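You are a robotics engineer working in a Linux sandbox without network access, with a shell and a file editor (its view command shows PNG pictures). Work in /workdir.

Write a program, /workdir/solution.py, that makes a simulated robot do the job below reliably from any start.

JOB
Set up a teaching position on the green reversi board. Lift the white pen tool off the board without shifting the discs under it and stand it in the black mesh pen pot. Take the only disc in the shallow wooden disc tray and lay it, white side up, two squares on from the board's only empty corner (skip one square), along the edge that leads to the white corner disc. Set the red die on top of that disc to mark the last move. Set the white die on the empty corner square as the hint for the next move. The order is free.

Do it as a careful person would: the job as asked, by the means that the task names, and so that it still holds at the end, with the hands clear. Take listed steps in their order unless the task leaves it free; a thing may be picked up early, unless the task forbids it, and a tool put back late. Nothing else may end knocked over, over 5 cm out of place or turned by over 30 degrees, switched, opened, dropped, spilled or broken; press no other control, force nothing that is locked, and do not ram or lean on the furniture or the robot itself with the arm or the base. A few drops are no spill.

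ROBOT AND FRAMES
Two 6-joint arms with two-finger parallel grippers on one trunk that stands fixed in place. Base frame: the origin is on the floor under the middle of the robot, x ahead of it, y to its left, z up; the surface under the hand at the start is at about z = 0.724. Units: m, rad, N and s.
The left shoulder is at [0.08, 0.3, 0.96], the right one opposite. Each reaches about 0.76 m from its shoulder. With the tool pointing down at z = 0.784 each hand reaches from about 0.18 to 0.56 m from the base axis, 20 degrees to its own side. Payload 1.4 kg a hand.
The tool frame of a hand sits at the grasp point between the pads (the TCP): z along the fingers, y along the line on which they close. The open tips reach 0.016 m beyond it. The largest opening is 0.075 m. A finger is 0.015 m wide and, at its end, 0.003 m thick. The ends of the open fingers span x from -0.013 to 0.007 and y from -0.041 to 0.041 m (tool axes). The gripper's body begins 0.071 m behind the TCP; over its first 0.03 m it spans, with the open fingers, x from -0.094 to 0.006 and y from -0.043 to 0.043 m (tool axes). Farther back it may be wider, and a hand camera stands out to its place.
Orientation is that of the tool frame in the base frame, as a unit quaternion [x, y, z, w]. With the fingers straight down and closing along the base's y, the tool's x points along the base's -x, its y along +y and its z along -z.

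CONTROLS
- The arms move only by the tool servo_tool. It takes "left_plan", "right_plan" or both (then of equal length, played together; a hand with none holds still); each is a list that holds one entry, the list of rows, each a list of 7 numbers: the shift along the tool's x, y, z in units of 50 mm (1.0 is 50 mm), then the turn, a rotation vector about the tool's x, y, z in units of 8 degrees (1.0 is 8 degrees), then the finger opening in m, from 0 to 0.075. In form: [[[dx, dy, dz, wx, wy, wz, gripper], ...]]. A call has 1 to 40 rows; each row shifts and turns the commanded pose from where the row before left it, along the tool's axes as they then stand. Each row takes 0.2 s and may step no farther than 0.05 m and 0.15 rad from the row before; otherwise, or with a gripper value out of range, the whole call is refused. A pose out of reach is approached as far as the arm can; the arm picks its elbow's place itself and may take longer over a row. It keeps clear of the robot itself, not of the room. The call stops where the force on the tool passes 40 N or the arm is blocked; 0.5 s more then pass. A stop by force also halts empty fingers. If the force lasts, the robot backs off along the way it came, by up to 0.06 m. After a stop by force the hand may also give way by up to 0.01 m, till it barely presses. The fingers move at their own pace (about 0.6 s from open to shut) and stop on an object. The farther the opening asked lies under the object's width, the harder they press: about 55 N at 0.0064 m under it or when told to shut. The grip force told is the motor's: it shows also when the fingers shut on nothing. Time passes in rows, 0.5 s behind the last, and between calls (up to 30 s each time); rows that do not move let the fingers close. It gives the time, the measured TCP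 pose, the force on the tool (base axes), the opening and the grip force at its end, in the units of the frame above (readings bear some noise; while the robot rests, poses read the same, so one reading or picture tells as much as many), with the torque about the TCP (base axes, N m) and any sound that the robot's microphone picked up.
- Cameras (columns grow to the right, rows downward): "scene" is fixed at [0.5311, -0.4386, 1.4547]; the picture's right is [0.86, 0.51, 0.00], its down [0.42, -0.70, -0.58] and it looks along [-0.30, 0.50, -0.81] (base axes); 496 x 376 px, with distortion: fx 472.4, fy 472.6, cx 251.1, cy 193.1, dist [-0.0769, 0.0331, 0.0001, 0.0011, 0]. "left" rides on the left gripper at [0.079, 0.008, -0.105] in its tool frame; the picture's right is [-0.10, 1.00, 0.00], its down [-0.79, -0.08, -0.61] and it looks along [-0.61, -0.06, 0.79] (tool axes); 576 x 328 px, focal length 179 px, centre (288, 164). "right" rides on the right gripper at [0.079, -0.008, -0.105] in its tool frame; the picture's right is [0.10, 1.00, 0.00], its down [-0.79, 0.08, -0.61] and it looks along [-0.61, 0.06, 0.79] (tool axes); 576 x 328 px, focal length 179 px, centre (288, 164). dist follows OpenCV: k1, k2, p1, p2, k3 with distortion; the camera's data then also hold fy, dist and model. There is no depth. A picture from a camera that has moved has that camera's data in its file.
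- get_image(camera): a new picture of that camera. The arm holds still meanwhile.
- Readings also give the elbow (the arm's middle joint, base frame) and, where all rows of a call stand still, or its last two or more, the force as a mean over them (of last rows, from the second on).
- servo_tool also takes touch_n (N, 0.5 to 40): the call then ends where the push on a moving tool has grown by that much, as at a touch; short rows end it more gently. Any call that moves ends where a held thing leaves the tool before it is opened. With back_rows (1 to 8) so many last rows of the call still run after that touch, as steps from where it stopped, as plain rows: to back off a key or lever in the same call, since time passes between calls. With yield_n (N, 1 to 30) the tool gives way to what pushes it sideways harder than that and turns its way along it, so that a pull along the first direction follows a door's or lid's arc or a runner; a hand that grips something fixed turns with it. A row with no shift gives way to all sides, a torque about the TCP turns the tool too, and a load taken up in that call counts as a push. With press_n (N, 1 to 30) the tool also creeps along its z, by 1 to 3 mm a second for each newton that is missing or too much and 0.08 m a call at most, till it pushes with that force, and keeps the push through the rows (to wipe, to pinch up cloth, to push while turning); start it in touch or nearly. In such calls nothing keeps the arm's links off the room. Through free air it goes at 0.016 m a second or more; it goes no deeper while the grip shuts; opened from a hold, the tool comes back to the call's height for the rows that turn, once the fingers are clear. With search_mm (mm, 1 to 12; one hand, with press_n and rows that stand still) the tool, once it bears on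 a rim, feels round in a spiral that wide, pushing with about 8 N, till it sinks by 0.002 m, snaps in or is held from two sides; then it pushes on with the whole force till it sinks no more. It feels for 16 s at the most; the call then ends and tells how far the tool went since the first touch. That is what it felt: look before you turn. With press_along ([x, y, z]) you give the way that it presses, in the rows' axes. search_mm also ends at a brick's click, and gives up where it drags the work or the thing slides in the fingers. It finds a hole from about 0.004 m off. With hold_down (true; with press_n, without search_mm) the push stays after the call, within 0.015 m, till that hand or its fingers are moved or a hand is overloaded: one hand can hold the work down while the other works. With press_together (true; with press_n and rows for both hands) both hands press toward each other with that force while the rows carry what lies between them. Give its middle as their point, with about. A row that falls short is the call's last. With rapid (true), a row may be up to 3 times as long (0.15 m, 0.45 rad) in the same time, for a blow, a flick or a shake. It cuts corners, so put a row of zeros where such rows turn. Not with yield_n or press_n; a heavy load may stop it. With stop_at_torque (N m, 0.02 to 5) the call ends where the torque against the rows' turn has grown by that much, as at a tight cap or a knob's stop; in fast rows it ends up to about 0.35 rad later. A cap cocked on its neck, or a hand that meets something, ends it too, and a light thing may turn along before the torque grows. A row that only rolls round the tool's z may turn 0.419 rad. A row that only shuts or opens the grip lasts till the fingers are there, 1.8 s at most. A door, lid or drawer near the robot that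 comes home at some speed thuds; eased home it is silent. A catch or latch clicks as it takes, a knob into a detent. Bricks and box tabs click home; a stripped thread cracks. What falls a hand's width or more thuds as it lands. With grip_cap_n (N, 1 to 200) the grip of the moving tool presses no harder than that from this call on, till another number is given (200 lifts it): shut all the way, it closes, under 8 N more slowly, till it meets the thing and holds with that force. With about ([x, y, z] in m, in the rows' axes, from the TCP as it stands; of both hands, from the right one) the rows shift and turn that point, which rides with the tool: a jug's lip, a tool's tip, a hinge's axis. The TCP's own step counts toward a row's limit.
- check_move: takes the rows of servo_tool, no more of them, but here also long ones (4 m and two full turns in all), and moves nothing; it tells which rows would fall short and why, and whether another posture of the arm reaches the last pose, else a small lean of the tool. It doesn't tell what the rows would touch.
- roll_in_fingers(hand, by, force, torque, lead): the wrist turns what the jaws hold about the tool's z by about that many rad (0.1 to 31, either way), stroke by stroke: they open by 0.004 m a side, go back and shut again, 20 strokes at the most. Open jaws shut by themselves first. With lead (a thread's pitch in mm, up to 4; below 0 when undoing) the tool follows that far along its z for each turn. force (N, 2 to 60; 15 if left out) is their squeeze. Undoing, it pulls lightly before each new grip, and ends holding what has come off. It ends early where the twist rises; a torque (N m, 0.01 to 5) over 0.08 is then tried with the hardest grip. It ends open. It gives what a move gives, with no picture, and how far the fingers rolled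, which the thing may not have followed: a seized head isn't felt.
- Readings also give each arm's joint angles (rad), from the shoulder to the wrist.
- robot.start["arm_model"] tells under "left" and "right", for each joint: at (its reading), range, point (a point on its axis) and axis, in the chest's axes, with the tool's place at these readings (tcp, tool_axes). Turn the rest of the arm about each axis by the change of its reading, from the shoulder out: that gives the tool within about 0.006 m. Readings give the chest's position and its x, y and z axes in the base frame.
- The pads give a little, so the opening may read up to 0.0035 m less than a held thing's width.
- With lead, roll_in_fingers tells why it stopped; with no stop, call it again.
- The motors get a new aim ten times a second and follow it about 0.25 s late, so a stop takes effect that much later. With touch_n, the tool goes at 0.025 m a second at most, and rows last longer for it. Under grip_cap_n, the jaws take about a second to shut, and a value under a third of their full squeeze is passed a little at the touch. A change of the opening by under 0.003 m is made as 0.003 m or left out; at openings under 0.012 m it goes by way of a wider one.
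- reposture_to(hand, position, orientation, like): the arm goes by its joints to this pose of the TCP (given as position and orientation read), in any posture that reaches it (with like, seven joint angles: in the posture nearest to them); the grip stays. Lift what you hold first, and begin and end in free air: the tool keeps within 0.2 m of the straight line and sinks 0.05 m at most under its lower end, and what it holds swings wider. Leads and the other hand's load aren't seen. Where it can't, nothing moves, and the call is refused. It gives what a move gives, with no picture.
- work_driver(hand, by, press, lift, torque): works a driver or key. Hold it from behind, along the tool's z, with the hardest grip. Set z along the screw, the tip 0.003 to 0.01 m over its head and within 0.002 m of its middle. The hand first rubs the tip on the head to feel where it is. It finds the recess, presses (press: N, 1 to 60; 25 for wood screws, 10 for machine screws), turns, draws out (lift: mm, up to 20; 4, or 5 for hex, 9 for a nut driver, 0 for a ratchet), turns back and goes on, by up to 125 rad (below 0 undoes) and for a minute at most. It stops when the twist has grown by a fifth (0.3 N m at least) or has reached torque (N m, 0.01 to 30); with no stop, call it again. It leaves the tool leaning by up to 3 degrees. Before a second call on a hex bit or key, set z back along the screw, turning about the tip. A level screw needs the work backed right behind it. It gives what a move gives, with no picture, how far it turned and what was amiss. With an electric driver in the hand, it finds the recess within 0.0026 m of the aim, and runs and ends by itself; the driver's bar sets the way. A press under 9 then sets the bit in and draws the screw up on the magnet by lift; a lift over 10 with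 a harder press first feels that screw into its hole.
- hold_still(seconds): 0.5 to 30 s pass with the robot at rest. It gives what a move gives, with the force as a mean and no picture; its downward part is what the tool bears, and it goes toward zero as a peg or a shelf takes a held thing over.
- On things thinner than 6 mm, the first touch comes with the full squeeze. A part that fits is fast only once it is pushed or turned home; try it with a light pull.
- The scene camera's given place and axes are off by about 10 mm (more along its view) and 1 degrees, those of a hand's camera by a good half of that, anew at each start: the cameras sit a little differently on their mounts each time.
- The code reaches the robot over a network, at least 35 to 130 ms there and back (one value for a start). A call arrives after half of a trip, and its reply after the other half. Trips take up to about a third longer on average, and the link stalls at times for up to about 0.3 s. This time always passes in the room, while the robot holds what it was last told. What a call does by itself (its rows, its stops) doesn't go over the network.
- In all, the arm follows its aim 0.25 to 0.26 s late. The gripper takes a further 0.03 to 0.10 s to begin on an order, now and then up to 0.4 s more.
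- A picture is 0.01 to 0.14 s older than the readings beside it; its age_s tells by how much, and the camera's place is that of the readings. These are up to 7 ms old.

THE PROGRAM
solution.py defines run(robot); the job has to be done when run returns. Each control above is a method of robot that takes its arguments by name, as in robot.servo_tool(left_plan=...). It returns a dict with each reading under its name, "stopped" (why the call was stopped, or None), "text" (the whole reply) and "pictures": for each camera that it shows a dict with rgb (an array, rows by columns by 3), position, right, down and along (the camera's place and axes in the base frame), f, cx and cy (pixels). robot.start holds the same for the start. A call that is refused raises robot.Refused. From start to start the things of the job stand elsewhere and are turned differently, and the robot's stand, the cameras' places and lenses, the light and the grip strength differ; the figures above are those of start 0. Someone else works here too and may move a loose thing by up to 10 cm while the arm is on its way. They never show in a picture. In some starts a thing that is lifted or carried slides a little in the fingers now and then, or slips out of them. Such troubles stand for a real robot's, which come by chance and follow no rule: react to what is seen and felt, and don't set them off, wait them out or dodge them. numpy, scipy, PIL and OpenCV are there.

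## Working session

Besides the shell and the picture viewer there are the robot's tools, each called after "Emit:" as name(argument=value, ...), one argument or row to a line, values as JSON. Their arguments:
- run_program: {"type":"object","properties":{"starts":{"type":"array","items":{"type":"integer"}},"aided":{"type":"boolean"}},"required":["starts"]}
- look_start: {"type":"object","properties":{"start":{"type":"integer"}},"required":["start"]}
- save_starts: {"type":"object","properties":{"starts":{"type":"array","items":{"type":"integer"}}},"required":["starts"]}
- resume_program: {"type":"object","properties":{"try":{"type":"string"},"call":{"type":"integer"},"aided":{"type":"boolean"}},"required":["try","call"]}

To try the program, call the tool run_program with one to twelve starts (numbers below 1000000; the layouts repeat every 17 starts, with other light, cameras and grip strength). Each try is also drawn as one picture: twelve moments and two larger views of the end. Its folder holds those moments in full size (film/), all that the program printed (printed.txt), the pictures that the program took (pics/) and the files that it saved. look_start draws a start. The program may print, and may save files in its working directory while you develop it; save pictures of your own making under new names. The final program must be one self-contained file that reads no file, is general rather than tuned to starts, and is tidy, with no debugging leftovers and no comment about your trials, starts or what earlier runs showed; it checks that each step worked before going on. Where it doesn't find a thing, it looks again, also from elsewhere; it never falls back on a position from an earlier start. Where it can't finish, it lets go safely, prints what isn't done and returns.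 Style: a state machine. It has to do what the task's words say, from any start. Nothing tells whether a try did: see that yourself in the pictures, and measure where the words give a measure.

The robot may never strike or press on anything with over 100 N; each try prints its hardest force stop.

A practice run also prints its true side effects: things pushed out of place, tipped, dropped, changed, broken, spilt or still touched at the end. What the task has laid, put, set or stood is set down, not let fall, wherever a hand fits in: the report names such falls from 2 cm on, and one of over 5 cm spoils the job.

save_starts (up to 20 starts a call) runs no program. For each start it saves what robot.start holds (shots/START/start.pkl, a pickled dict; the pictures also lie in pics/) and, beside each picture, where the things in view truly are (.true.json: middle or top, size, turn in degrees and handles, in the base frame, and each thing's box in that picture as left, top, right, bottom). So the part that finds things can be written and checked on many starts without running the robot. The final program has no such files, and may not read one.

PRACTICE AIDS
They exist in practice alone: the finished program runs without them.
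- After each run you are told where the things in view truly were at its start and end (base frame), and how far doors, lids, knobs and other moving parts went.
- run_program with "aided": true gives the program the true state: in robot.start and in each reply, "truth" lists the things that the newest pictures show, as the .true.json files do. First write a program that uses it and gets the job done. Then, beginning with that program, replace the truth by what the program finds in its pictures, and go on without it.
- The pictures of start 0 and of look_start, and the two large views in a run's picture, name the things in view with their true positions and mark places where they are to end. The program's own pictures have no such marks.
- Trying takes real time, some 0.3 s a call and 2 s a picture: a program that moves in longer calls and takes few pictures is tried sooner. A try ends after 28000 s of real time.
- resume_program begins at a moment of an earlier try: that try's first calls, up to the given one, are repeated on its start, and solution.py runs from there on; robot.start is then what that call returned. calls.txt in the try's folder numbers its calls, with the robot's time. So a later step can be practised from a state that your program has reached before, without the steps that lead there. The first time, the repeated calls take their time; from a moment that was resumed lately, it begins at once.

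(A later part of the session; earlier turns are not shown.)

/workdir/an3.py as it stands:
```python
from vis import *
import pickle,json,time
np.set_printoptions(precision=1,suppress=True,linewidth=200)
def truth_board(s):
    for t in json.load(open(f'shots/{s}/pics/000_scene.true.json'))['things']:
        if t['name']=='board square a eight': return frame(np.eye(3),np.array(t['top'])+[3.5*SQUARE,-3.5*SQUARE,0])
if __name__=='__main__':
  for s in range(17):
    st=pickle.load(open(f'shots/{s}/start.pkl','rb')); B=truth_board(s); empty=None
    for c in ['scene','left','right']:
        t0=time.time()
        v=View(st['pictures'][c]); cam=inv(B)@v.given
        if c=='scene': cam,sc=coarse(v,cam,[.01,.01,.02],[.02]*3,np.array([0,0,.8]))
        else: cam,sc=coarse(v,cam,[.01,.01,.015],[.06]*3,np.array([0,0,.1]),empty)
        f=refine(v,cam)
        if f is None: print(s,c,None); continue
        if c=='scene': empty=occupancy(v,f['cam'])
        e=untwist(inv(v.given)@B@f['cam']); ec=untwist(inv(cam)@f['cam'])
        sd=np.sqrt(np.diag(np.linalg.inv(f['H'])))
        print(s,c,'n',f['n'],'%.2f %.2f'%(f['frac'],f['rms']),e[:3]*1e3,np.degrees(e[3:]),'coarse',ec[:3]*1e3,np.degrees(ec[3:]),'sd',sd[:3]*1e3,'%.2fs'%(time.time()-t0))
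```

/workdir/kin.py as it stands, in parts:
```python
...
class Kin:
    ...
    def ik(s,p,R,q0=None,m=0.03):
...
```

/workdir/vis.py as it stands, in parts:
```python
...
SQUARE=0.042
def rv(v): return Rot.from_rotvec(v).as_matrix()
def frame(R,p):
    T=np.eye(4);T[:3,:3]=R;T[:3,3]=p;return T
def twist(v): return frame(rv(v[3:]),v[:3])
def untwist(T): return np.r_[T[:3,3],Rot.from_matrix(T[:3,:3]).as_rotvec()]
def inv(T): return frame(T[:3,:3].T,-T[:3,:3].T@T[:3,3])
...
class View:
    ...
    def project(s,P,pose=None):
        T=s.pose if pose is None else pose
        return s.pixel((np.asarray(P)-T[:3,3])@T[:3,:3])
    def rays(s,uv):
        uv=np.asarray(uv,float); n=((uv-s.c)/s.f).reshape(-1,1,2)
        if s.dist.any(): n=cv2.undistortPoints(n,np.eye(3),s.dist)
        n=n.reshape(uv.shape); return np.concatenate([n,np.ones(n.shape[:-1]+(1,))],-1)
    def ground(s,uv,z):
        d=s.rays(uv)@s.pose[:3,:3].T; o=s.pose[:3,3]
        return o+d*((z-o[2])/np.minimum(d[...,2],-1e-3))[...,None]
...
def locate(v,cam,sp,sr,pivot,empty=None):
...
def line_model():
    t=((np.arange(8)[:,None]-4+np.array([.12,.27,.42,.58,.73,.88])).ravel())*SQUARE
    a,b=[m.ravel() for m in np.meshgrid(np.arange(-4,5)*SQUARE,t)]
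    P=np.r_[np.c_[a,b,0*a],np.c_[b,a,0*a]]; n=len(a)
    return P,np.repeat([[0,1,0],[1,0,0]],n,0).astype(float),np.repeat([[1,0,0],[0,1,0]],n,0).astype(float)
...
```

```bash
cd /workdir; cat > an5.py <<'E'
from vis import *
from kin import Kin
import pickle
from scipy.optimize import least_squares
np.set_printoptions(precision=2,suppress=True,linewidth=200)
D=pickle.load(open('cal.pkl','rb'))
def grav(K,q):
    p,R,J,P,A=K.fk(q,True)
    com=[(P[1]+P[2])/2,(P[2]+P[3])/2,(P[3]+P[4])/2,(P[4]+P[5])/2,p+R@[-.04,0,-.09]]; m=[1.47,.98,.47,.4,.7]
    return np.array([sum(A[i]@np.cross(com[k]-P[i],[0,0,-9.81*m[k]]) for k in range(max(i-1,0),5)) for i in range(6)])
for d,(st,out) in D.items():
  for h in ('left','right'):
    K=Kin(st,h); F=[f for f in out if f['c']==h]
    Q=[np.array(f['r'][h+'_joint angles'])[[0,1,3,4,5,6]] for f in F]
    fk=lambda q:frame(*K.fk(q)[::-1])
    rd=[frame(Rot.from_quat(f['r'][h+'_orientation']).as_matrix(),f['r'][h+'_position']) for f in F]
    if d.endswith('t0'): print('fk-vs-read',np.std([untwist(inv(fk(q))@r) for q,r in zip(Q,rd)],0)*1e3,'mount',np.std([untwist(inv(r)@f['given']) for f,r in zip(F,rd)],0)*1e3)
    G=[grav(K,q) for q in Q]
    lag=[K.ik(f['cmd'][:3,3],f['cmd'][:3,:3],q,m=0)[0]-q for f,q in zip(F,Q)]
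    if d.endswith('t0') and h=='left':
        for l,g in zip(lag,G): print('   lag',l*1e3,'g',g)
    L=[np.linalg.cholesky(np.linalg.inv(np.linalg.inv(f['H'])+np.diag([.0003]*3+[.001]*3)**2)).T for f in F]
    for name,use in [('mount',[0,0,0,0]),('offs',[1,0,0,0]),('offs+grav',[1,1,0,0]),('+lag',[1,1,1,0]),('+gain',[1,1,0,1])]:
        sig=np.r_[[.007,.007,.012],[.012]*3,np.full(6,.04 if use[0] else 1e-6),np.array([1e-6,.004,.004,.02,.02,.02])*(1 if use[1] else 1e-4),np.full(6,.01 if use[2] else 1e-6),np.full(6,.02 if use[3] else 1e-6)]
        def errs(x):
            x=x*sig
            return [untwist(inv(f['true'])@fk(q+x[6:12]+x[12:18]*g+x[18:24]*np.tanh(l/.003)+x[24:30]*(q-K.at))@inv(fk(q))@f['given']@twist(x[:6])) for f,q,g,l in zip(F,Q,G,lag)]
        r=least_squares(lambda x:np.r_[np.concatenate([l@e for l,e in zip(L,errs(x))]),x],np.zeros(30),max_nfev=4)
        E=np.array(errs(r.x)); x=r.x*sig; good=[np.linalg.inv(f['H'])[1,1]<.0008**2 for f in F]
        print(d[-7:],h,name,'chi %.1f'%(2*r.cost/len(F)),'rms',np.sqrt((E[good]**2).mean(0))*1e3,'mount',x[:6]*1e3,'off',x[6:12]*1e3 if use[0] else '','g',x[12:18]*1e3 if use[1] else '',x[18:24]*1e3 if use[2] else '',x[24:]*1e3 if use[3] else '')
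E
time python3 an5.py
```

```text
fk-vs-read [0.28 0.24 0.2  0.94 1.15 1.05] mount [0.17 0.33 0.22 1.26 1.3  1.  ]
   lag [-1.59 11.45  4.64 -8.21  2.4   3.07] g [ 0.    5.89  5.63  0.78 -0.15 -0.  ]
   lag [  2.27  16.45  -2.15  -1.29  -7.81 -10.77] g [ 0.    8.56  5.31  0.38 -0.04 -0.  ]
   lag [  2.33  13.85 -14.92  -5.87  -2.01  -5.08] g [ 0.    9.79  5.77  0.85 -0.02 -0.  ]
   lag [-6.85 -7.36  1.07 -3.03 -3.72  0.21] g [ 0.    7.8   5.49  0.77 -0.03  0.  ]
   lag [-3.89  9.17 -6.69 -2.89 -6.31 -6.81] g [0.   8.29 5.44 0.38 0.   0.  ]
   lag [ -3.41   8.53  17.61 -16.54   1.7    4.92] g [ 0.    5.8   5.47  0.76 -0.09 -0.  ]
   lag [-6.41  5.69 -4.68  4.53 -7.29 -8.57] g [0.   7.56 5.33 0.45 0.09 0.  ]
   lag [  1.12  -2.45   7.33 -11.48   2.42   8.51] g [ 0.    6.18  5.48  0.72 -0.02 -0.  ]
   lag [-6.09  8.5  -9.02  2.52 -8.4   7.66] g [ 0.    6.99  5.19  0.27 -0.01  0.  ]
   lag [  6.44   0.08   6.94 -12.37   4.8   -1.43] g [ 0.   10.74  5.84  0.77 -0.08 -0.  ]
   lag [-12.74  -5.13   2.39   2.4  -12.02 -16.63] g [ 0.    6.6   5.65  0.69  0.1  -0.  ]
   lag [-0.95  8.17  8.4  -6.63  5.9   9.97] g [ 0.    6.27  5.47  0.59  0.05 -0.  ]
   lag [ -3.55  11.05  10.38 -10.16   0.67  -9.3 ] g [ 0.   11.45  5.09  0.28  0.01  0.  ]
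   lag [ -7.4  -20.16  16.14  -8.6   -1.4    2.69] g [ 0.    9.16  5.32  0.26 -0.    0.  ]
   lag [-13.29 -11.14   0.09  -0.72 -11.85 -12.26] g [0.   8.64 5.44 0.4  0.02 0.  ]
   lag [  1.8    7.21   8.59  -4.37  -0.36 -10.61] g [ 0.    7.94  5.    0.1  -0.03  0.  ]
   lag [ 3.96  8.2  -3.02 -5.67 -4.23 10.23] g [0.   9.76 5.26 0.27 0.   0.  ]
   lag [  5.6   17.19 -23.65  11.97   4.57   7.5 ] g [ 0.   10.71  5.3   0.21  0.   -0.  ]
   lag [  0.45  -7.45  21.93 -12.61   0.25 -11.  ] g [ 0.   10.47  5.14  0.11 -0.02  0.  ]
   lag [ -0.82 -18.88  16.01 -13.61   4.84   0.14] g [ 0.    9.48  5.7   0.67 -0.05 -0.  ]
   lag [-0.89 -8.54 -1.91 -5.55 -8.28 -5.98] g [ 0.    9.03  5.42  0.34 -0.01  0.  ]
   lag [ -1.08   4.86  20.1  -20.31  -5.49 -12.72] g [ 0.    7.44  5.53  0.72  0.01 -0.  ]
_start0 left mount chi 147.2 rms [ 1.76  1.55  1.8   5.21  8.23 10.02] mount [ -4.72   0.26 -10.   -40.47  35.35 -32.03] off  g   
_start0 left offs chi 41.5 rms [1.26 1.56 1.23 3.57 4.31 4.58] mount [  2.82   2.33 -14.41 -13.11   4.5   -2.54] off [  8.62  -6.48  19.02 -42.98   8.49  48.06] g   
_start0 left offs+grav chi 20.7 rms [0.82 0.84 0.93 2.79 3.54 3.61] mount [  1.73   1.75 -10.31  -6.62   7.49   2.31] off [  6.53 -53.26  40.65 -47.98   4.57  47.76] g [ 0.    3.07 -1.47  8.71  5.41  0.45]  
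_start0 left +lag chi 16.1 rms [0.76 0.86 0.75 2.8  3.01 3.77] mount [  2.01   1.5  -10.65  -7.2    7.35   2.04] off [  7.03 -50.74  40.44 -46.17   5.29  48.47] g [ 0.    3.01 -1.94  8.43  8.95  0.81] [-2.51 -0.21  0.3   0.47 -0.27 -0.46] 
_start0 left +gain chi 18.9 rms [0.83 1.03 0.62 3.   3.   3.74] mount [ 1.27  1.08 -9.6  -5.95  8.53  1.75] off [  7.83 -59.7   23.87 -42.63   4.81  46.8 ] g [-0.    3.63  0.93  9.13 -4.62  0.39]  [-2.65  5.87  8.52  5.36 -8.31 -2.46]
fk-vs-read [0.3  0.22 0.15 1.37 1.18 1.26] mount [0.7  0.41 0.31 1.38 1.49 1.11]
_start0 right mount chi 2195.3 rms [ 2.66  4.82  6.04 24.09 26.32 34.3 ] mount [  7.71  -0.17   7.57 -69.43  -5.83 -28.97] off  g   
_start0 right offs chi 260.6 rms [2.13 3.39 2.84 4.71 3.02 5.27] mount [  4.47   6.26   7.27   1.1    0.5  -10.03] off [  14.2   -62.28  104.51 -128.1     5.92   -1.21] g   
_start0 right offs+grav chi 116.8 rms [1.88 1.66 1.55 5.12 3.56 5.62] mount [ 3.5  -1.13 12.02 -0.58 -6.35 -7.11] off [  20.82 -141.06   94.39 -105.65    7.53   -1.75] g [ 0.    6.94 -0.64 21.57 34.58  0.1 ]  
_start0 right +lag chi 115.8 rms [1.92 1.63 1.48 5.48 3.43 5.61] mount [ 3.56 -1.11 12.1  -0.34 -6.06 -6.89] off [  20.71 -140.66   95.37 -105.54    7.74   -1.87] g [-0.    6.78 -0.74 21.32 33.34  0.1 ] [-0.18  0.95  0.19  1.2  -0.6  -0.37] 
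_start0 right +gain chi 93.6 rms [1.47 1.34 1.21 4.18 3.93 5.91] mount [ 2.51 -0.35 10.5   0.48 -7.07 -6.57] off [  25.78  -62.75  120.73 -118.93    7.97   -5.51] g [ 0.   -1.99 -3.94 35.32 20.75  0.13]  [  6.51  39.72 -22.16   1.63  -8.02  -5.52]
start13 left mount chi 32.6 rms [0.92 0.75 0.5  4.51 3.97 4.37] mount [  1.63  -6.39  -3.98 -10.18 -14.15  17.5 ] off  g   
start13 left offs chi 24.3 rms [1.04 0.68 0.56 3.69 3.68 3.57] mount [-0.6  -4.   -7.28 -5.22 -4.11 -1.87] off [  1.59   6.25   2.42 -13.76   4.21 -20.41] g   
start13 left offs+grav chi 18.8 rms [0.77 0.64 0.52 2.88 2.65 2.93] mount [ -1.23  -5.77  -3.28 -10.1   -2.56  -0.76] off [  0.69 -22.91  17.94 -10.87   3.56 -21.31] g [ 0.    1.52 -1.51  7.73 54.28  0.43]  
start13 left +lag chi 13.8 rms [0.61 0.72 0.49 2.88 2.14 3.11] mount [-1.11 -6.13 -3.57 -6.64 -1.96  1.01] off [  0.72 -27.85  15.84 -15.46   1.34 -20.87] g [ 0.    1.82 -1.07 10.23 28.24  0.27] [-2.26 -0.57  1.01  0.86 -0.97 -1.26] 
start13 left +gain chi 16.8 rms [0.65 0.55 0.48 2.44 2.22 3.1 ] mount [ -0.93  -6.48  -2.43 -14.    -2.62  -1.28] off [  3.24 -18.89   8.27  -1.38   5.18 -19.81] g [ 0.    1.16 -0.76  7.41 12.7   0.55]  [ -7.26   6.91   4.6   -0.42 -30.8    1.63]
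start13 right mount chi 73.2 rms [1.05 1.17 0.94 5.43 5.15 4.55] mount [-5.31  0.47 -1.62  2.16  3.61  6.33] off  g   
start13 right offs chi 34.9 rms [0.89 0.76 0.52 2.4  3.14 2.67] mount [-4.06  2.44 -2.5  10.45  0.11 -1.  ] off [ -6.51  -1.49   8.38 -11.69 -13.64  -2.19] g   
start13 right offs+grav chi 31.0 rms [0.85 0.64 0.49 1.94 2.94 2.67] mount [-4.03  1.11 -1.1   8.3   1.45  0.53] off [ -6.16 -11.22   0.25  -9.16 -11.42  -2.28] g [-0.    0.69  0.91  8.34 12.53 -0.04]  
start13 right +lag chi 15.5 rms [0.52 0.42 0.34 1.8  2.29 2.06] mount [-4.16  1.32 -1.33  8.44  0.21  0.67] off [ -5.55  -9.08   5.9  -10.33 -12.83  -2.4 ] g [ 0.    0.5   0.12  8.14 28.25  0.73] [-2.8  -0.21 -0.64  0.19  2.56 -1.21] 
start13 right +gain chi 21.7 rms [0.69 0.47 0.5  1.86 2.12 3.06] mount [-4.04  2.31 -1.63  7.99  0.73  0.43] off [  2.31   7.14  -1.41 -13.58 -11.85  -2.9 ] g [ 0.   -1.11  1.96  8.85 -7.92 -0.09]  [-11.41   6.38  -2.78   1.11 -11.43   0.19]
start14 left mount chi 586.8 rms [ 3.5   5.49  2.3  21.02 13.38 16.17] mount [-13.25  -5.15   5.99 -39.33  39.36 -52.57] off  g   
start14 left offs chi 243.5 rms [1.9  2.89 1.46 7.26 4.99 5.17] mount [ -0.45  -8.53   5.63  -9.01 -15.2   -2.94] off [ 15.7  -46.55  66.9  -71.76  21.89  93.07] g   
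start14 left offs+grav chi 234.2 rms [1.64 2.92 1.64 7.63 4.25 4.97] mount [ -2.31  -8.07   7.71 -10.13  -6.91  -8.88] off [ 14.37 -60.6    5.54 -66.54  19.4   81.99] g [  0.     0.55  12.9  -12.47  40.58   0.01]  
start14 left +lag chi 192.9 rms [1.93 2.87 1.55 8.93 3.38 5.03] mount [ -0.28  -8.34   6.85 -11.6   -1.37   2.3 ] off [ 15.59 -57.84   4.92 -66.34   9.43  88.19] g [-0.    0.7  12.29  0.09 35.08  0.86] [-1.24 -0.52 -3.97  8.36 -1.04 -0.96] 
start14 left +gain chi 229.1 rms [1.58 2.61 1.75 6.71 4.68 4.38] mount [ -2.46  -9.95   9.47 -14.56  -5.8   -9.28] off [ 13.03 -92.08  19.79 -50.41  18.88  81.38] g [ -0.     4.85   8.17 -19.09  12.12   0.04]  [  3.11 -28.11  -2.32 -17.41 -27.2    3.13]
start14 right mount chi 599.7 rms [ 2.13  1.58  2.45 12.46 15.93 18.34] mount [  2.52   4.58  -8.65  43.52 -17.61   3.21] off  g   
start14 right offs chi 129.6 rms [1.93 1.98 1.74 4.03 3.88 3.33] mount [ 3.03  4.21 -9.46 10.65  1.58  6.19] off [ -0.71  29.2  -31.87  36.11  28.6    6.5 ] g   
start14 right offs+grav chi 95.7 rms [1.82 1.3  1.55 5.65 3.68 3.14] mount [  3.4    5.44 -10.82  10.24  -1.33   6.25] off [ -1.31  58.61 -68.44  32.36  26.94   3.83] g [ 0.   -2.58  7.3  -3.18 -9.22  0.44]  
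start14 right +lag chi 87.4 rms [1.8  1.18 1.47 5.56 3.4  2.69] mount [  3.19   5.61 -10.59  10.56  -1.17   6.13] off [  1.34  53.98 -65.6   31.61  27.55   4.17] g [  0.    -2.17   7.04  -3.08 -20.05   0.12] [-4.49 -1.01 -0.   -0.06 -0.97 -0.3 ] 
start14 right +gain chi 65.1 rms [1.16 1.31 1.08 5.29 3.99 3.75] mount [  2.7    4.69 -10.49  10.01  -1.09   4.5 ] off [ -6.12   2.86 -58.52  38.66  26.14   5.44] g [-0.    4.04  4.23  2.08 18.08 -0.71]  [-21.75 -38.92   9.76   8.87   6.65  -1.72]
_start7 left mount chi 33.2 rms [1.21 0.87 1.19 4.62 4.29 3.87] mount [ -5.64  -4.99  -9.16 -20.69   0.24   2.89] off  g   
_start7 left offs chi 17.8 rms [1.03 0.99 0.91 3.87 3.32 2.76] mount [ -5.54  -3.64 -12.19 -11.47  -3.55  -1.1 ] off [  1.31   3.37   3.17 -16.28   6.18  -0.74] g   
_start7 left offs+grav chi 14.3 rms [0.84 0.38 1.01 1.81 3.2  2.35] mount [-5.73 -4.95 -8.72 -8.45 -1.83  0.34] off [  1.8  -27.9   12.23 -20.54   5.52  -0.36] g [ 0.    1.53  0.34  7.29 20.28  0.09]  
_start7 left +lag chi 7.1 rms [0.74 0.34 0.88 1.68 1.51 2.58] mount [-5.37 -4.75 -8.49 -8.51 -0.48  0.06] off [  3.19 -28.71  16.69 -22.46   4.89  -0.14] g [-0.    1.62 -0.31  9.59  6.35  0.26] [-2.69 -0.67 -0.62 -0.33 -2.08 -0.28] 
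_start7 left +gain chi 11.1 rms [0.64 0.25 0.87 1.83 2.31 2.89] mount [ -5.37  -4.47  -8.54 -11.24  -0.66   0.79] off [  7.25 -48.69  24.32 -20.69   5.35   0.96] g [ 0.    4.13 -1.86  8.27  5.9   0.24]  [-13.76 -20.    -2.41  -1.58 -16.59   1.61]
_start7 right mount chi 588.3 rms [ 3.3   4.    1.87 18.38 14.05 13.26] mount [  0.18  -1.65  -2.45 -27.69 -30.73  68.43] off  g   
_start7 right offs chi 55.9 rms [1.11 1.34 0.93 3.98 2.74 2.28] mount [ -2.71   1.74  -2.29 -10.88  -9.74   5.97] off [-24.03  -8.89  19.27 -20.38 -37.12  39.62] g   
_start7 right offs+grav chi 41.8 rms [1.03 1.16 0.86 2.78 2.51 2.56] mount [ -2.42  -0.72   0.32 -12.81  -9.61   4.45] off [-25.51 -34.11   9.95  -9.91 -38.56  39.3 ] g [-0.    2.22  0.24 14.74 27.69 -0.15]  
_start7 right +lag chi 27.9 rms [0.87 1.02 0.7  2.42 2.54 1.75] mount [ -2.25  -1.28   0.46 -12.35  -9.82   4.59] off [-24.88 -36.68   3.9   -7.77 -38.34  38.82] g [ 0.    2.56  0.96 14.08 23.99  0.23] [-4.07 -0.83  1.53  0.58 -0.66 -0.5 ] 
_start7 right +gain chi 37.7 rms [0.98 1.07 0.74 2.98 2.29 2.43] mount [ -2.56   1.28  -1.57 -13.02  -9.7    4.99] off [-24.79  -2.62  36.69 -21.3  -38.32  39.92] g [-0.   -0.89 -3.49 21.32 -5.41  0.08]  [ -0.58   4.92 -13.44   2.48 -16.52   0.44]
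real	0m17.942s
user	0m18.033s
sys	0m0.084s
```

```bash
cd /workdir; cat > an6.py <<'E'
exec(open('an5.py').read().split('for d,(st,out)')[0])
for d,(st,out) in D.items():
  for h in ('left','right'):
    K=Kin(st,h); F=[f for f in out if f['c']==h]
    Q=[np.array(f['r'][h+'_joint angles'])[[0,1,3,4,5,6]] for f in F]
    fk=lambda q:frame(*K.fk(q)[::-1])
    G=[grav(K,q) for q in Q]
    lag=[K.ik(f['cmd'][:3,3],f['cmd'][:3,:3],q,m=0)[0]-q for f,q in zip(F,Q)]
    L=[np.linalg.cholesky(np.linalg.inv(np.linalg.inv(f['H'])+np.diag([.0003]*3+[.001]*3)**2)).T for f in F]
    for name,use in [('world',[0,1,1,1,0]),('offs+world',[1,1,1,1,0]),('armplane',[0,1,1,0,1]),('all',[1,1,1,1,1])]:
        sig=np.r_[[.007,.007,.012],[.012]*3,np.full(6,.04 if use[0] else 1e-6),np.array([1e-6,.004,.004,.02,.02,.02]),np.full(6,.005),np.r_[[.01]*3,[.05]*3]*(use[3]+1e-4),np.r_[[.01]*3,[.05]*3]*(use[4]+1e-4),[.01]*3,[.05]*3]
        def errs(x):
            x=x*sig; o=[]
            for f,q,g,l in zip(F,Q,G,lag):
                T=fk(q+x[6:12]+x[12:18]*g+x[18:24]*np.tanh(l/.003)); A=rv(K.ax[0]*(q[0]-K.at[0]))
                T=frame(rv(x[27:30]+A@x[33:36])@T[:3,:3],T[:3,3]+x[24:27]+A@x[30:33])@twist(x[36:42])
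                o.append(untwist(inv(f['true'])@T@inv(fk(q))@f['given']@twist(x[:6])))
            return o
        r=least_squares(lambda x:np.r_[np.concatenate([l@e for l,e in zip(L,errs(x))]),x],np.zeros(42),max_nfev=4)
        E=np.array(errs(r.x)); x=r.x*sig*1e3; good=[np.linalg.inv(f['H'])[1,1]<.0008**2 for f in F]
        np.set_printoptions(precision=0)
        print(d[-7:],h,name,'chi %.1f'%(2*r.cost/len(F)),'off',x[6:12] if use[0] else '','g',x[12:18],'w',x[24:30],'a',x[30:36],'t',x[36:])
E
time python3 an6.py
```

```text
_start0 left world chi 9.6 off  g [-0.  1. -5.  6.  8. -0.] w [ -5.  -1.  -5.  -3. -28.  -3.] a [-0.  0. -0.  0. -0.  0.] t [  1.   1.  -6.  -2.  -3. -48.]
_start0 left offs+world chi 5.6 off [ -5. -10.  15. -37.  -1.  11.] g [ 0.  1. -2.  8.  6. -0.] w [ -7.  -2.   3.   2. -19.  -3.] a [-0.  0.  0.  0.  0.  0.] t [  2.   2.  -4.  -1.  -1. -32.]
_start0 left armplane chi 13.7 off  g [-0.  1. -4.  8.  9. -1.] w [-0. -0. -0. -0. -0.  0.] a [ -4.  -4.  -3.  14. -35.   5.] t [  2.   1.  -6.  -0.   0. -42.]
_start0 left all chi 5.0 off [  2.  -3.  -2. -45.  -2.  14.] g [-0.  1.  1.  6. 11. -0.] w [ -5.  -4.   1.   0. -21.   2.] a [-5.  4.  1.  1. 11.  2.] t [  2.   2.  -4.  -1.  -2. -29.]
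_start0 right world chi 84.5 off  g [ -0.   3. -14.  23.  25.  -0.] w [-20.   1. -10.  11. -53.  -5.] a [ 0. -0. -0.  0. -0.  0.] t [ -7.   1.   4.  -5.  -5. -27.]
_start0 right offs+world chi 15.9 off [ -3. -18.  12. -94.  -0. -12.] g [-0.  2.  0. 12. 14.  0.] w [-19.   2.   5.  -7. -15.   2.] a [-0. -0.  0. -0.  0.  0.] t [-3.  1.  3. -3.  4. -6.]
_start0 right armplane chi 101.6 off  g [ -0.   3. -12.  22.  28.  -0.] w [-0.  0. -0. -0. -0.  0.] a [-16.  -5.  -9.  38. -54.  -1.] t [ -9.   1.   1.  -6.  -6. -20.]
_start0 right all chi 13.3 off [  -3.  -13.    7. -102.   -2.  -11.] g [ 0.  1.  1.  8. 17.  0.] w [-18.   4.   1.   4. -18.   0.] a [ -3.  -4.   1. -21.   7.   0.] t [-2.  1.  2. -3.  3. -7.]
start13 left world chi 7.7 off  g [ 0.  1.  1.  4. 24.  0.] w [  1.  -2.   4.  -5. -23.  -1.] a [-0.  0. -0. -0.  0. -0.] t [ 4.  1. -0.  8. -4. 18.]
start13 left offs+world chi 6.5 off [ -3. -16.  19.   6.  -9.  -9.] g [ 0.  1. -2.  5. 26.  0.] w [  2.  -3.   0.   0. -27.  -6.] a [ 0.  0.  0. -0.  0.  0.] t [ 4.  1. -1.  5. -6.  6.]
start13 left armplane chi 11.9 off  g [ 0.  1. -0.  5. 34.  0.] w [ 0. -0.  0. -0. -0. -0.] a [  0.  -2.   4.   0. -20.  10.] t [ 4.  1.  1. 11. -6. 28.]
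start13 left all chi 6.1 off [ -0. -16.  14.   2.  -5. -11.] g [-0.  1. -1.  3. 28.  0.] w [  1.  -3.  -0.   3. -36.  -1.] a [-0.  2. -0. -5. 16. -1.] t [ 3.  0. -1.  5. -7.  5.]
start13 right world chi 20.0 off  g [ 0.  1.  0. 13. 14.  1.] w [  2.  -0.   3.  10. -16. -11.] a [-0.  0.  0.  0. -0. -0.] t [ 0. -3. -0. -2.  5. -8.]
start13 right offs+world chi 9.3 off [ -7. -14.  13.   6. -18. -11.] g [ 0.  1. -2. 11. 26. -0.] w [  3.   0.  -1.  -4. -14.   3.] a [-0.  0. -0. -0.  0.  0.] t [-0. -3. -1.  5.  6. 10.]
start13 right armplane chi 24.9 off  g [ 0.  1. -1. 11. 20.  2.] w [ 0.  0.  0.  0. -0.  0.] a [ -1.  -0.   0.   3. -13.  -6.] t [ 0. -3. -0. -1.  6. -3.]
start13 right all chi 7.5 off [ -7. -11.   3.  -4. -19.  -8.] g [-0.  1.  0.  9. 21. -0.] w [  4.   1.  -1.   2. -19.   1.] a [-3.  1. -1.  4. 18.  1.] t [ 0. -3. -1.  3.  6.  6.]
start14 left world chi 196.7 off  g [ 0. -1. -0. -1. 32.  0.] w [ -8.  -2. -13.  -7. -37. -29.] a [ 0. -0. -0. -0. -0. -0.] t [ 11.  -3. -23.   3.  -3. -99.]
start14 left offs+world chi 165.4 off [  3.  50. -34. -83.  -4.  29.] g [ 0. -3. 11. -3.  3.  0.] w [-14.   4.  14.   5. -23. -19.] a [-0.  0.  0. -0.  0. -0.] t [  6.  -2.  -4.   0.  -0. -64.]
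start14 left armplane chi 197.4 off  g [ 0. -1.  4.  0. 33.  0.] w [-0.  0.  0.  0. -0.  0.] a [ -1.  -7.  -1.   1. -66. -26.] t [ 13.  -2. -20.   2.  -1. -97.]
start14 left all chi 163.5 off [  9.  54. -36. -98.  -4.  28.] g [ 0. -3. 11. -2.  3.  0.] w [-14.   3.   7.   4. -31.  -6.] a [-3.  5.  7. -1. 23. -6.] t [  5.  -2.  -2.  -1.  -2. -64.]
start14 right world chi 43.9 off  g [ 0. -0.  7. 10. 33.  1.] w [ 12.   0.   8. -20. -10.  16.] a [ 0. -0. -0. -0.  0.  0.] t [ 4.  3. -1.  2. 10. 24.]
start14 right offs+world chi 11.5 off [  4. -13.   3.  44.  21.  16.] g [ 0.  1.  1. 11. 22.  0.] w [ 13.   3.  -2.  -1. -18.   5.] a [-0.  0. -0. -0.  0. -0.] t [ 3.  1. -4. -4.  8.  0.]
start14 right armplane chi 76.1 off  g [-0. -0.  5.  8. 23.  2.] w [ 0.  0.  0.  0. -0. -0.] a [  9.   1.   6. -26.  -4.  12.] t [ 6.  0. -0.  0. 11. 20.]
start14 right all chi 8.8 off [  2. -17.   2.  33.  19.   3.] g [ 0.  1.  2. 10. 25.  0.] w [ 13.   2.  -1.   5. -22.   3.] a [ -3.  -0.  -1. -16.  12.   3.] t [ 3.  1. -4. -4.  8. 14.]
_start7 left world chi 5.2 off  g [ 0.  0. -1.  4. 15.  0.] w [ -2.  -1.  -1.  -5. -25.  -6.] a [-0. -0.  0. -0. -0. -0.] t [ 3. -3. -2.  1. -1. -5.]
_start7 left offs+world chi 4.2 off [  1. -18.   5. -11.  -5.   1.] g [0. 1. 0. 5. 5. 0.] w [ -1.   0.  -2.   3. -19.  -4.] a [-0.  0. -0. -0.  0.  0.] t [ 3. -3. -2. -1. -1. -4.]
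_start7 left armplane chi 6.2 off  g [ 0.  1. -0.  5. 12.  0.] w [ 0. -0. -0.  0. -0.  0.] a [ -1.  -2.   1.   0. -27.   1.] t [ 3. -3. -2.  2. -2.  1.]
_start7 left all chi 3.9 off [  3.  -8.  -3. -17.  -4.   0.] g [0. 1. 1. 2. 3. 0.] w [ -1.  -2.  -1.  12. -24.  -1.] a [-3.  4. -1. -9.  8. -1.] t [ 3. -3. -3. -1. -1. -3.]
_start7 right world chi 84.8 off  g [ -0.   1.  -2.   2. -69.   0.] w [ -1.  -4.  -1.  29. -14. -24.] a [-0.  0. -0.  0.  0. -0.] t [-1. -1. -3.  4. -8. 45.]
_start7 right offs+world chi 4.3 off [-13. -23.   1.   2. -41.  23.] g [ 0.  2. -1. 16. 17.  0.] w [  0.  -6.  -1.  -1. -11.  -1.] a [-0. -0. -0. -0.  0.  0.] t [-0. -1. -1.  5. -9. 34.]
_start7 right armplane chi 58.3 off  g [  0.   1.  -3.  11. -25.   0.] w [ 0. -0. -0. -0. -0. -0.] a [ -2.  -4.   0.  36.  -0. -16.] t [-1. -2. -2.  6. -6. 51.]
_start7 right all chi 3.8 off [-10. -15.  -8.  -7. -42.  20.] g [ 0.  1.  1. 12. 14.  0.] w [  1.  -5.  -0.  -2. -13.  -2.] a [-2. -2. -0. -4.  9. -2.] t [-0. -1. -1.  5. -9. 36.]
real	0m22.330s
user	0m32.159s
sys	0m0.093s
```

```bash
cd /workdir; cat > an7.py <<'E'
from an3 import *
import vis
from scipy.optimize import least_squares
np.set_printoptions(precision=2,suppress=True,linewidth=200)
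E=[]
for s in range(17):
    st=pickle.load(open(f'shots/{s}/start.pkl','rb')); B=truth_board(s)
    v=View(st['pictures']['scene']); f=locate(v,inv(B)@v.given,[.01,.01,.02],[.02]*3,np.array([0,0,.8]))
    T=B@f['cam']; E.append(np.r_[T[:3,3]-v.given[:3,3],untwist(T@inv(v.given))[3:],untwist(inv(v.given)@T)[2]]*1e3)
E=np.array(E);print('scene mean',E.mean(0),'sd',E.std(0))
D=pickle.load(open('cal.pkl','rb'))
# free the grid line positions, using many hand views
obs=[]
for d,(st,out) in D.items():
    for f in out:
        if f['c']=='scene' or f['n']<180: continue
        v=View(f['pic']); v.pose=f['cam']; uv=f['seen'][f['inl']]; P=v.ground(uv,0)[:,:2]/SQUARE
        r=abs(P-P.round()); ax=r.argmin(1); idx=P.round()[np.arange(len(P)),ax].astype(int)
        k=r.max(1)>0.08
        obs.append((v.rays(uv)[k],ax[k],idx[k],f['cam']))
def res(x,o,dc):
    d,ax,idx,cam=o; T=cam@twist(dc); w=d@T[:3,:3].T; t=T[2,3]/-w[:,2]; P=T[:3,3]+w*t[:,None]
    return (P[np.arange(len(P)),ax]-idx*SQUARE-x[ax*9+idx+4])/t*179
H=np.zeros((18,18));g=np.zeros(18)
for o in obs:
    r0=res(np.zeros(18),o,np.zeros(6)); Jx=np.array([(res(e,o,np.zeros(6))-r0)/1e-6 for e in np.eye(18)*1e-6]).T; Jc=np.array([(res(np.zeros(18),o,e)-r0)/1e-6 for e in np.eye(6)*1e-6]).T
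    Q,_=np.linalg.qr(Jc); Jx-=Q@(Q.T@Jx); H+=Jx.T@Jx; g+=Jx.T@r0
x=-np.linalg.solve(H/.15**2+np.eye(18)/.002**2,g/.15**2)
print(len(obs),'x lines',x[:9]*1e3,'\ny lines',x[9:]*1e3)
st,out=D['runs/003_start14']
for f in out:
    if f['c']=='left':
        e=untwist(inv(f['given'])@f['true']); print(f['n'],f['shift'],e[:3]*1e3,np.degrees(e[3:]))
E
python3 an7.py
```

```text
scene mean [ 1.03 -1.61 -0.06 -0.39  3.49  0.68 -0.94] sd [ 6.61  5.26  5.22  7.73 10.21  9.11  7.31]
67 x lines [ 0.05 -0.07  0.02  0.08 -0.04  0.02  0.07  0.16 -0.28] 
y lines [ 0.08 -0.14 -0.05  0.03 -0.09 -0.01  0.07  0.15 -0.05]
65 0 [-12.77  -7.53   1.21] [-2.87  1.8  -4.86]
152 0 [-13.18 -12.27   5.67] [-3.11  1.97 -4.33]
198 0 [-17.4   -8.11   5.83] [-3.17  2.96 -2.9 ]
119 0 [-16.49  -8.21   4.81] [-3.34  2.49 -3.07]
89 0 [-19.25 -11.14   9.57] [-3.56  3.19 -2.52]
97 0 [-13.95  -8.27   2.65] [-3.27  1.88 -4.17]
50 0 [-20.67  -2.22  11.2 ] [-1.96  4.88 -0.52]
91 0 [-12.62  -8.56   4.58] [-3.51  2.56 -3.32]
104 0 [-11.79 -13.22   5.39] [-3.5   1.85 -3.91]
158 0 [-17.8   -0.56   4.41] [-4.78  2.18 -4.53]
56 0 [-25.29 -20.14   5.5 ] [-0.55  2.96 -2.46]
55 0 [-16.73  -8.95   8.42] [-3.45  3.47 -1.78]
117 0 [-18.06  -8.6    8.48] [-3.42  3.5  -2.38]
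143 0 [-18.64  -8.26  11.27] [-2.84  3.88 -1.99]
114 0 [-12.51 -10.98   5.55] [-3.42  2.21 -3.66]
204 0 [-18.79  -7.23  10.3 ] [-2.72  3.81 -1.71]
41 0 [-21.54  -7.3   13.69] [-3.03  4.5  -1.56]
96 0 [-15.89 -10.49   5.49] [-3.63  2.55 -3.03]
147 0 [-13.67 -12.62   6.81] [-3.52  2.69 -3.12]
97 0 [-14.02 -14.95   9.32] [-3.31  1.8  -3.94]
118 0 [-17.58  -7.92   5.24] [-3.38  2.58 -2.96]
108 0 [-13.54 -10.76   5.91] [-3.59  3.01 -2.88]
```

```bash
cd /workdir; cat > an8.py <<'E'
from an3 import *
import vis
D=pickle.load(open('cal.pkl','rb'))
st,out=D['runs/003_start14']
F=[f for f in out if f['c']=='left']
ims=[]
for i in (9,10):
    f=F[i]; v=View(f['pic']); im=cv2.resize(f['pic']['rgb'][...,::-1],None,fx=1.6,fy=1.6,interpolation=cv2.INTER_CUBIC)
    for p in v.project(line_model()[0],f['cam']): cv2.circle(im,tuple(((p+.5)*1.6).astype(int)),1,(0,255,255),-1)
    for p in f['seen']: cv2.circle(im,tuple(((p+.5)*1.6).astype(int)),1,(0,0,255),-1)
    print(f['frac'],f['rms'],f['r']['left_joint angles'],np.sqrt(np.diag(np.linalg.inv(f['H'])))*1e3)
    ims.append(im)
cv2.imwrite('v/a.png',np.hstack(ims))
E
python3 an8.py
```

```text
1.0 0.11316453551623917 [0.787, 1.038, 0.0, 0.546, 1.122, 1.737, 0.365] [0.4 0.3 0.2 1.2 1.  0.9]
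1.0 0.08432568089516493 [0.552, 0.377, 0.0, 1.628, 0.789, 1.37, -0.478] [2.7 2.7 1.3 8.1 7.1 4.2]
```

View /workdir/v/a.png

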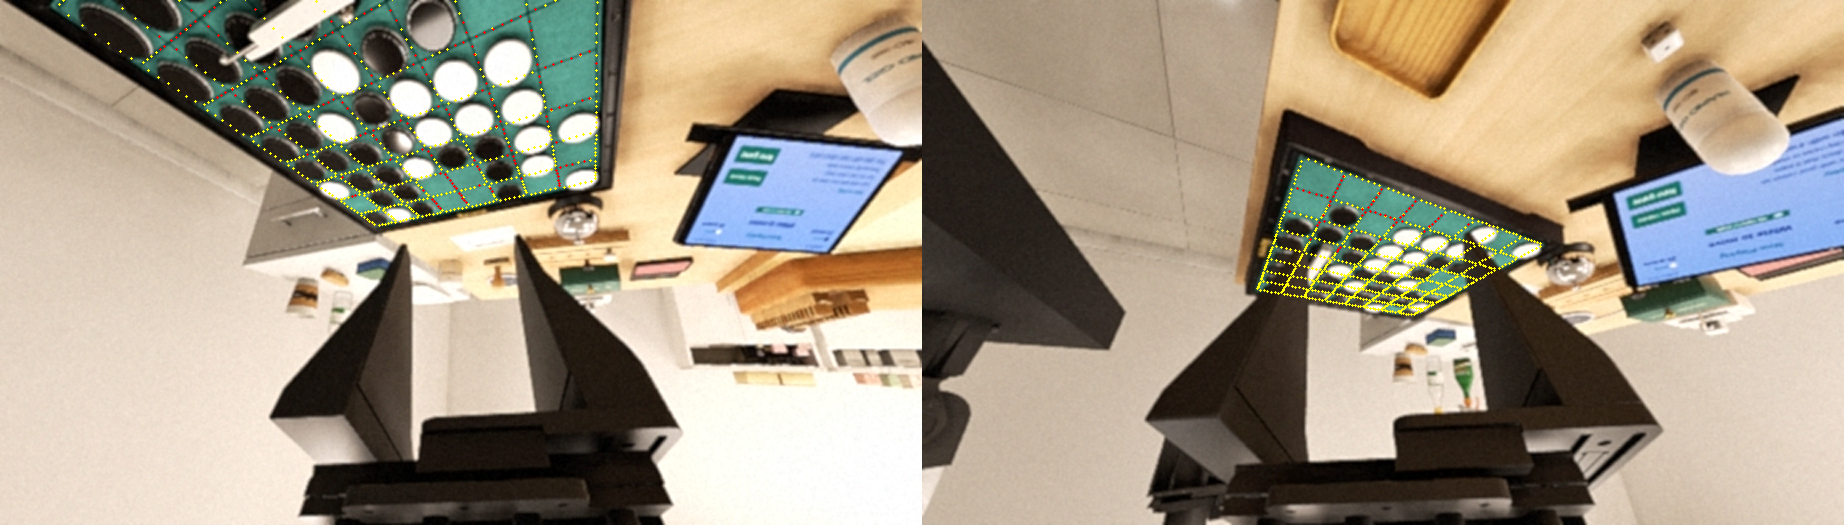

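```bash
cd /workdir; cat > an6.py <<'E'
exec(open('an5.py').read().split('for d,(st,out)')[0])
for d,(st,out) in D.items():
  for h in ('left','right'):
    K=Kin(st,h); F=[f for f in out if f['c']==h]
    Q=[np.array(f['r'][h+'_joint angles'])[[0,1,3,4,5,6]] for f in F]
    fk=lambda q:frame(*K.fk(q)[::-1])
    G=[grav(K,q) for q in Q]
    lag=[K.ik(f['cmd'][:3,3],f['cmd'][:3,:3],q,m=0)[0]-q for f,q in zip(F,Q)]
    L=[np.linalg.cholesky(np.linalg.inv(np.linalg.inv(f['H'])+np.diag([.0003]*3+[.001]*3)**2)).T for f in F]
    for name,use in [('tcp-rot',[1,0]),('base-rot',[0,1]),('both',[1,1])]:
        sig=np.r_[[.007,.007,.012],[.012]*3,[.02,.02,.02,.05,.05,.05],np.array([1e-6,.002,.002,.015,.015,.015]),np.full(6,.003),[.015]*3,np.array([.03]*3)*(use[0]+1e-4),np.array([.03]*3)*(use[1]+1e-4)]
        def errs(x):
            x=x*sig; o=[]
            for f,q,g,l in zip(F,Q,G,lag):
                T=fk(q+x[6:12]+x[12:18]*g+x[18:24]*np.tanh(l/.003)); Rb=rv(x[30:33])
                T=frame(rv(x[27:30])@Rb@T[:3,:3],Rb@(T[:3,3]-K.pt[0])+K.pt[0]+x[24:27])
                o.append(untwist(inv(f['true'])@T@inv(fk(q))@f['given']@twist(x[:6])))
            return o
        r=least_squares(lambda x:np.r_[np.concatenate([l@e for l,e in zip(L,errs(x))]),x],np.zeros(33),max_nfev=8,loss='soft_l1',f_scale=2)
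        E=np.array(errs(r.x)); x=r.x*sig*1e3
        chi=np.array([np.sum((l@e)**2) for l,e in zip(L,E)])
        np.set_printoptions(precision=0)
        print(d[-7:],h,name,'chi %.1f'%np.median(chi),'off',x[6:12],'g',x[12:18],'lag',x[18:24],'t',x[24:27],'w',x[27:30],'b',x[30:33],'m',x[:6])
    for i in np.flatnonzero(chi>40):
        f=F[i]; rd=lambda f:frame(Rot.from_quat(f['r'][h+'_orientation']).as_matrix(),f['r'][h+'_position'])
        print('    out',i,int(chi[i]),E[i]*1e3,'moved',untwist(inv(inv(rd(F[0]))@F[0]['given'])@inv(rd(f))@f['given'])*1e3,'age',f['pic']['age_s'],'lag',lag[i]*1e3)
E
time python3 an6.py
```

```text
_start0 left tcp-rot chi 11.9 off [ -1.  -3.  -3. -27.  -3.  35.] g [-0.  1. -0.  4.  0. -0.] lag [-1. -0. -0. -0. -0. -0.] t [-6.  0.  3.] w [  1. -18.   9.] b [ 0. -0.  0.] m [ 3.  1. -9. -2.  3. -1.]
_start0 left base-rot chi 5.3 off [ -1.  -0.  -0. -44.  -5.  40.] g [ 0.  1.  0.  7.  1. -0.] lag [-2. -0. -0. -0. -0. -0.] t [-9. -1. -1.] w [-0. -0.  0.] b [  7. -17.   3.] m [  4.   3. -10.  -2.   3.  -2.]
_start0 left both chi 23.1 off [ -1.  -3.  -3. -23.  -4.  33.] g [-0.  0. -0.  2.  0. -0.] lag [-0. -0. -0. -0. -0. -0.] t [-5.  1.  2.] w [ -3. -10.   9.] b [  4. -10.   2.] m [ 1.  0. -7. -1.  2. -2.]
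    out 0 65 [-1.  0.  3.  2.  1.  4.] moved [ 0.  0.  0.  0. -0. -0.] age 0.037 lag [-2. 11.  5. -8.  2.  3.]
    out 2 47 [-0.  1.  1. -3. -3.  0.] moved [-1.  1. -0. -3. -2. -2.] age 0.047 lag [  2.  14. -15.  -6.  -2.  -5.]
    out 3 61 [ 0. -0.  2. -3.  3.  0.] moved [-0. -0. -0. -0. -3. -2.] age 0.03 lag [-7. -7.  1. -3. -4.  0.]
    out 5 114 [-0. -0.  4. -1.  3.  1.] moved [-0.  1. -0. -1. -2. -0.] age 0.05 lag [ -3.   9.  18. -17.   2.   5.]
    out 7 43 [-3. -1.  2. -3.  4.  6.] moved [ 0.  0. -0. -0. -3. -1.] age 0.05 lag [  1.  -2.   7. -11.   2.   9.]
    out 17 43 [ 0. -0. -2. -0. -4. -2.] moved [-0. -0. -0. -3. -3.  0.] age 0.027 lag [  6.  17. -24.  12.   5.   8.]
    out 18 53 [-0. -1. -3. -1. -4.  0.] moved [-1.  0. -0. -2. -3. -0.] age 0.022 lag [  0.  -7.  22. -13.   0. -11.]
_start0 right tcp-rot chi 14.4 off [  0.  -2.  -2. -83.  -2. -17.] g [-0.  1. -0.  6.  3.  0.] lag [-1. -0.  0.  0. -1. -0.] t [-21.   0.   3.] w [ -7. -17.  -0.] b [-0. -0.  0.] m [-0.  2.  8.  4.  3.  1.]
_start0 right base-rot chi 51.7 off [  3.  -5.  -3. -63.   1.  -9.] g [-0. -0. -0. -1.  1.  0.] lag [-0.  0.  0.  0. -0. -0.] t [-17.  -1.  -5.] w [ 0. -0. -0.] b [ -3. -16.   6.] m [ 1.  1.  8. -2. -1. -2.]
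_start0 right both chi 15.2 off [ -0.  -0.   0. -87.  -4. -16.] g [-0.  1. -0.  6.  4.  0.] lag [-1. -0.  0.  0. -1. -0.] t [-21.   1.   3.] w [  5. -10.   1.] b [-13. -10.  -1.] m [1. 3. 7. 4. 2. 0.]
    out 10 40 [-0. -1. -2. -1. -3.  1.] moved [-0. -1. -1. -2.  0.  1.] age 0.03 lag [-0.  2.  3. -3. -3. -6.]
    out 13 48 [ 0.  1. -2.  4.  2. -0.] moved [-0. -0. -1. -2.  2. -1.] age 0.025 lag [  4.  14. -12.  -0. -11.  -4.]
start13 left tcp-rot chi 5.4 off [ -6.  -5.   2.   2.  -9. -15.] g [0. 1. 0. 1. 3. 0.] lag [-2. -1.  1.  0. -1. -1.] t [ 0. -4.  1.] w [  1. -28.  -8.] b [ 0. -0.  0.] m [ 0. -2. -6. -0. -3. -2.]
start13 left base-rot chi 6.5 off [ -1.   1.   1. -10. -10. -19.] g [-0.  1.  0. -0.  1.  0.] lag [-1. -0.  0.  0. -1. -0.] t [-2. -0. -4.] w [-0. -0. -0.] b [  7. -16.   2.] m [-0. -2. -6. -0. -3. -1.]
start13 left both chi 3.7 off [ -1.   1.   5.  -9.  -8. -16.] g [0. 1. 0. 1. 4. 0.] lag [-3. -1.  0.  0. -2. -1.] t [-1. -2. -2.] w [-2. -7. -5.] b [  4. -18.   3.] m [ 0. -2. -5. -0. -3. -2.]
start13 right tcp-rot chi 4.2 off [ -7. -10.   6.   5. -17.  -4.] g [-0.  1. -1. 10. 22. -0.] lag [-3. -0. -1. -0. -0. -1.] t [ 3.  0. -0.] w [ -3. -15.   2.] b [-0. -0. -0.] m [-4.  2. -1.  7. -2.  2.]
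start13 right base-rot chi 1.7 off [ -2.   8.   0.  -6. -18.  -3.] g [-0.  1.  1.  9. 17. -0.] lag [-3. -1.  0. -0. -1. -0.] t [ 2. -0. -2.] w [0. 0. 0.] b [ -3. -23.  -4.] m [-4.  1. -1.  6. -0.  1.]
start13 right both chi 1.3 off [ -2.   7.   2.  -5. -18.  -2.] g [ 0.  1.  1.  9. 19. -0.] lag [-3. -1.  0.  0. -1. -0.] t [ 2.  0. -1.] w [ 1. -0.  3.] b [ -4. -22.  -5.] m [-4.  1. -1.  6. -1.  1.]
start14 left tcp-rot chi 22.2 off [  0.  -2.  -3. -39.   2.  57.] g [-0.  0. -0. -3.  0. -0.] lag [-0.  0. -0.  0. -0. -0.] t [-12.   0.  -5.] w [ -8. -13.  12.] b [ 0. -0. -0.] m [-2. -1.  3. -3.  2. -2.]
start14 left base-rot chi 9.0 off [ -0.  -0.  -1. -52.  -5.  69.] g [ 0.  0. -0. -3.  1. -0.] lag [-2. -0. -0.  0. -1. -0.] t [-14.   2.  -7.] w [-0. -0.  0.] b [  5. -13.   1.] m [-1. -1.  4. -2.  3. -2.]
start14 left both chi 15.8 off [  0.  -1.  -2. -39.   1.  59.] g [-0.  0. -0. -3.  0. -0.] lag [-0.  0. -0.  0. -0. -0.] t [-12.   1.  -6.] w [ -9. -12.  11.] b [ 2. -3. -1.] m [-1. -1.  3. -3.  2. -3.]
    out 9 1620 [ 1. -9. -1. 23.  5. 14.] moved [-0.  1.  0. -5. -1. -1.] age 0.11 lag [  5. -13.  45. -30.   6. -10.]
    out 10 4371 [  8.  14.   3. -41.  12.  18.] moved [-0. -1. -1.  4.  0. -1.] age 0.118 lag [ -2. -14. -13.   6.  -4.  -7.]
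start14 right tcp-rot chi 54.1 off [-1.  2.  3. 27. 21. 10.] g [-0.  0.  0.  3.  0. -0.] lag [-0. -0.  0. -0. -0.  0.] t [7. 2. 2.] w [-7.  6. -0.] b [-0. -0. -0.] m [ 2.  0. -7.  3.  1.  0.]
start14 right base-rot chi 54.7 off [-1.  2.  3. 31. 22.  9.] g [ 0.  0.  0.  3.  0. -0.] lag [-0. -0.  0. -0. -0.  0.] t [8. 3. 3.] w [-0.  0. -0.] b [-4.  2. -2.] m [ 2.  0. -6.  3.  0.  0.]
start14 right both chi 13.7 off [ 1.  1.  6. 34. 20. 17.] g [-0.  1.  1. 10.  9.  0.] lag [-5. -1. -1. -0. -1.  0.] t [12.  3. -2.] w [-2. -5.  4.] b [  1. -18.   3.] m [ 2.  1. -9.  8.  1.  1.]
    out 4 40 [ 1.  1. -1.  3.  1.  0.] moved [-0. -0.  0.  0.  0.  2.] age 0.102 lag [-1.  3.  4. -4. -6. -5.]
    out 10 41 [ 2.  0. -1.  0.  1. -1.] moved [-0. -0.  0. -0. -0.  1.] age 0.102 lag [ 2. 15. -3.  6. 10.  5.]
_start7 left tcp-rot chi 6.8 off [  0.  -1.  -0. -11.   2.   3.] g [0. 0. 0. 3. 0. 0.] lag [-1. -0. -0.  0. -1. -0.] t [-3. -1. -0.] w [ -2. -16.  -3.] b [ 0. -0. -0.] m [ -4.  -1. -10.  -1.  -3.  -0.]
_start7 left base-rot chi 16.0 off [  1.  -1.  -0. -15.   1.   2.] g [ 0.  0.  0.  2.  0. -0.] lag [-1. -0. -0. -0. -0. -0.] t [-4.  0. -3.] w [-0. -0.  0.] b [  4. -10.  -2.] m [-3. -2. -8. -1. -2. -0.]
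_start7 left both chi 10.5 off [ 1. -1. -0. -9. -0.  3.] g [-0.  0.  0.  2.  0. -0.] lag [-1. -0. -0. -0. -0. -0.] t [-3. -0. -1.] w [ -4. -11.  -1.] b [ 4. -7. -2.] m [-3. -1. -8. -0. -2. -0.]
    out 5 43 [-1. -1.  1. -1.  9.  3.] moved [-0.  0.  0. -1.  1. -0.] age 0.023 lag [-3. 13.  8. -9.  5.  2.]
_start7 right tcp-rot chi 4.9 off [-11. -19.   2.  -0. -39.  54.] g [ 0.  2. -1. 13. 14.  0.] lag [-3. -0.  1.  1. -1. -1.] t [ 0. -6. -1.] w [ -1. -11.  -7.] b [-0. -0. -0.] m [ -3.   1.  -1. -10.  -6.  -1.]
_start7 right base-rot chi 14.3 off [ -5.   0.  -0.  -9. -40.  55.] g [ 0.  0.  0.  3. -1. -0.] lag [-1. -0.  0. -0.  0. -0.] t [-2. -5. -2.] w [ 0. -0. -0.] b [ -2. -12. -10.] m [-3.  1. -1. -7. -5.  1.]
_start7 right both chi 18.4 off [ -4.   0.  -0.  -5. -34.  48.] g [-0.  0.  0.  3. -1.  0.] lag [-1. -0.  0. -0.  0. -0.] t [-1. -5. -1.] w [ 4. -6. -9.] b [-3. -7. -8.] m [-3.  1. -1. -7. -3.  2.]
    out 4 44 [ 0.  1.  1.  3.  2. -5.] moved [-1.  1.  1.  1. -1. -0.] age 0.033 lag [ 3. -6. 10. -9. -7. -8.]
    out 7 51 [ 0.  1.  1.  6.  4. -2.] moved [-0.  1.  2.  2. -1. -0.] age 0.044 lag [ 4.  8.  4. -0.  9. -6.]
    out 13 74 [-1.  0. -2.  9.  1. -0.] moved [ 0.  1.  1.  0. -3. -1.] age 0.041 lag [ -1.  16. -12.  11.   9.  -5.]
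real	0m20.769s
user	0m20.829s
sys	0m0.091s
```

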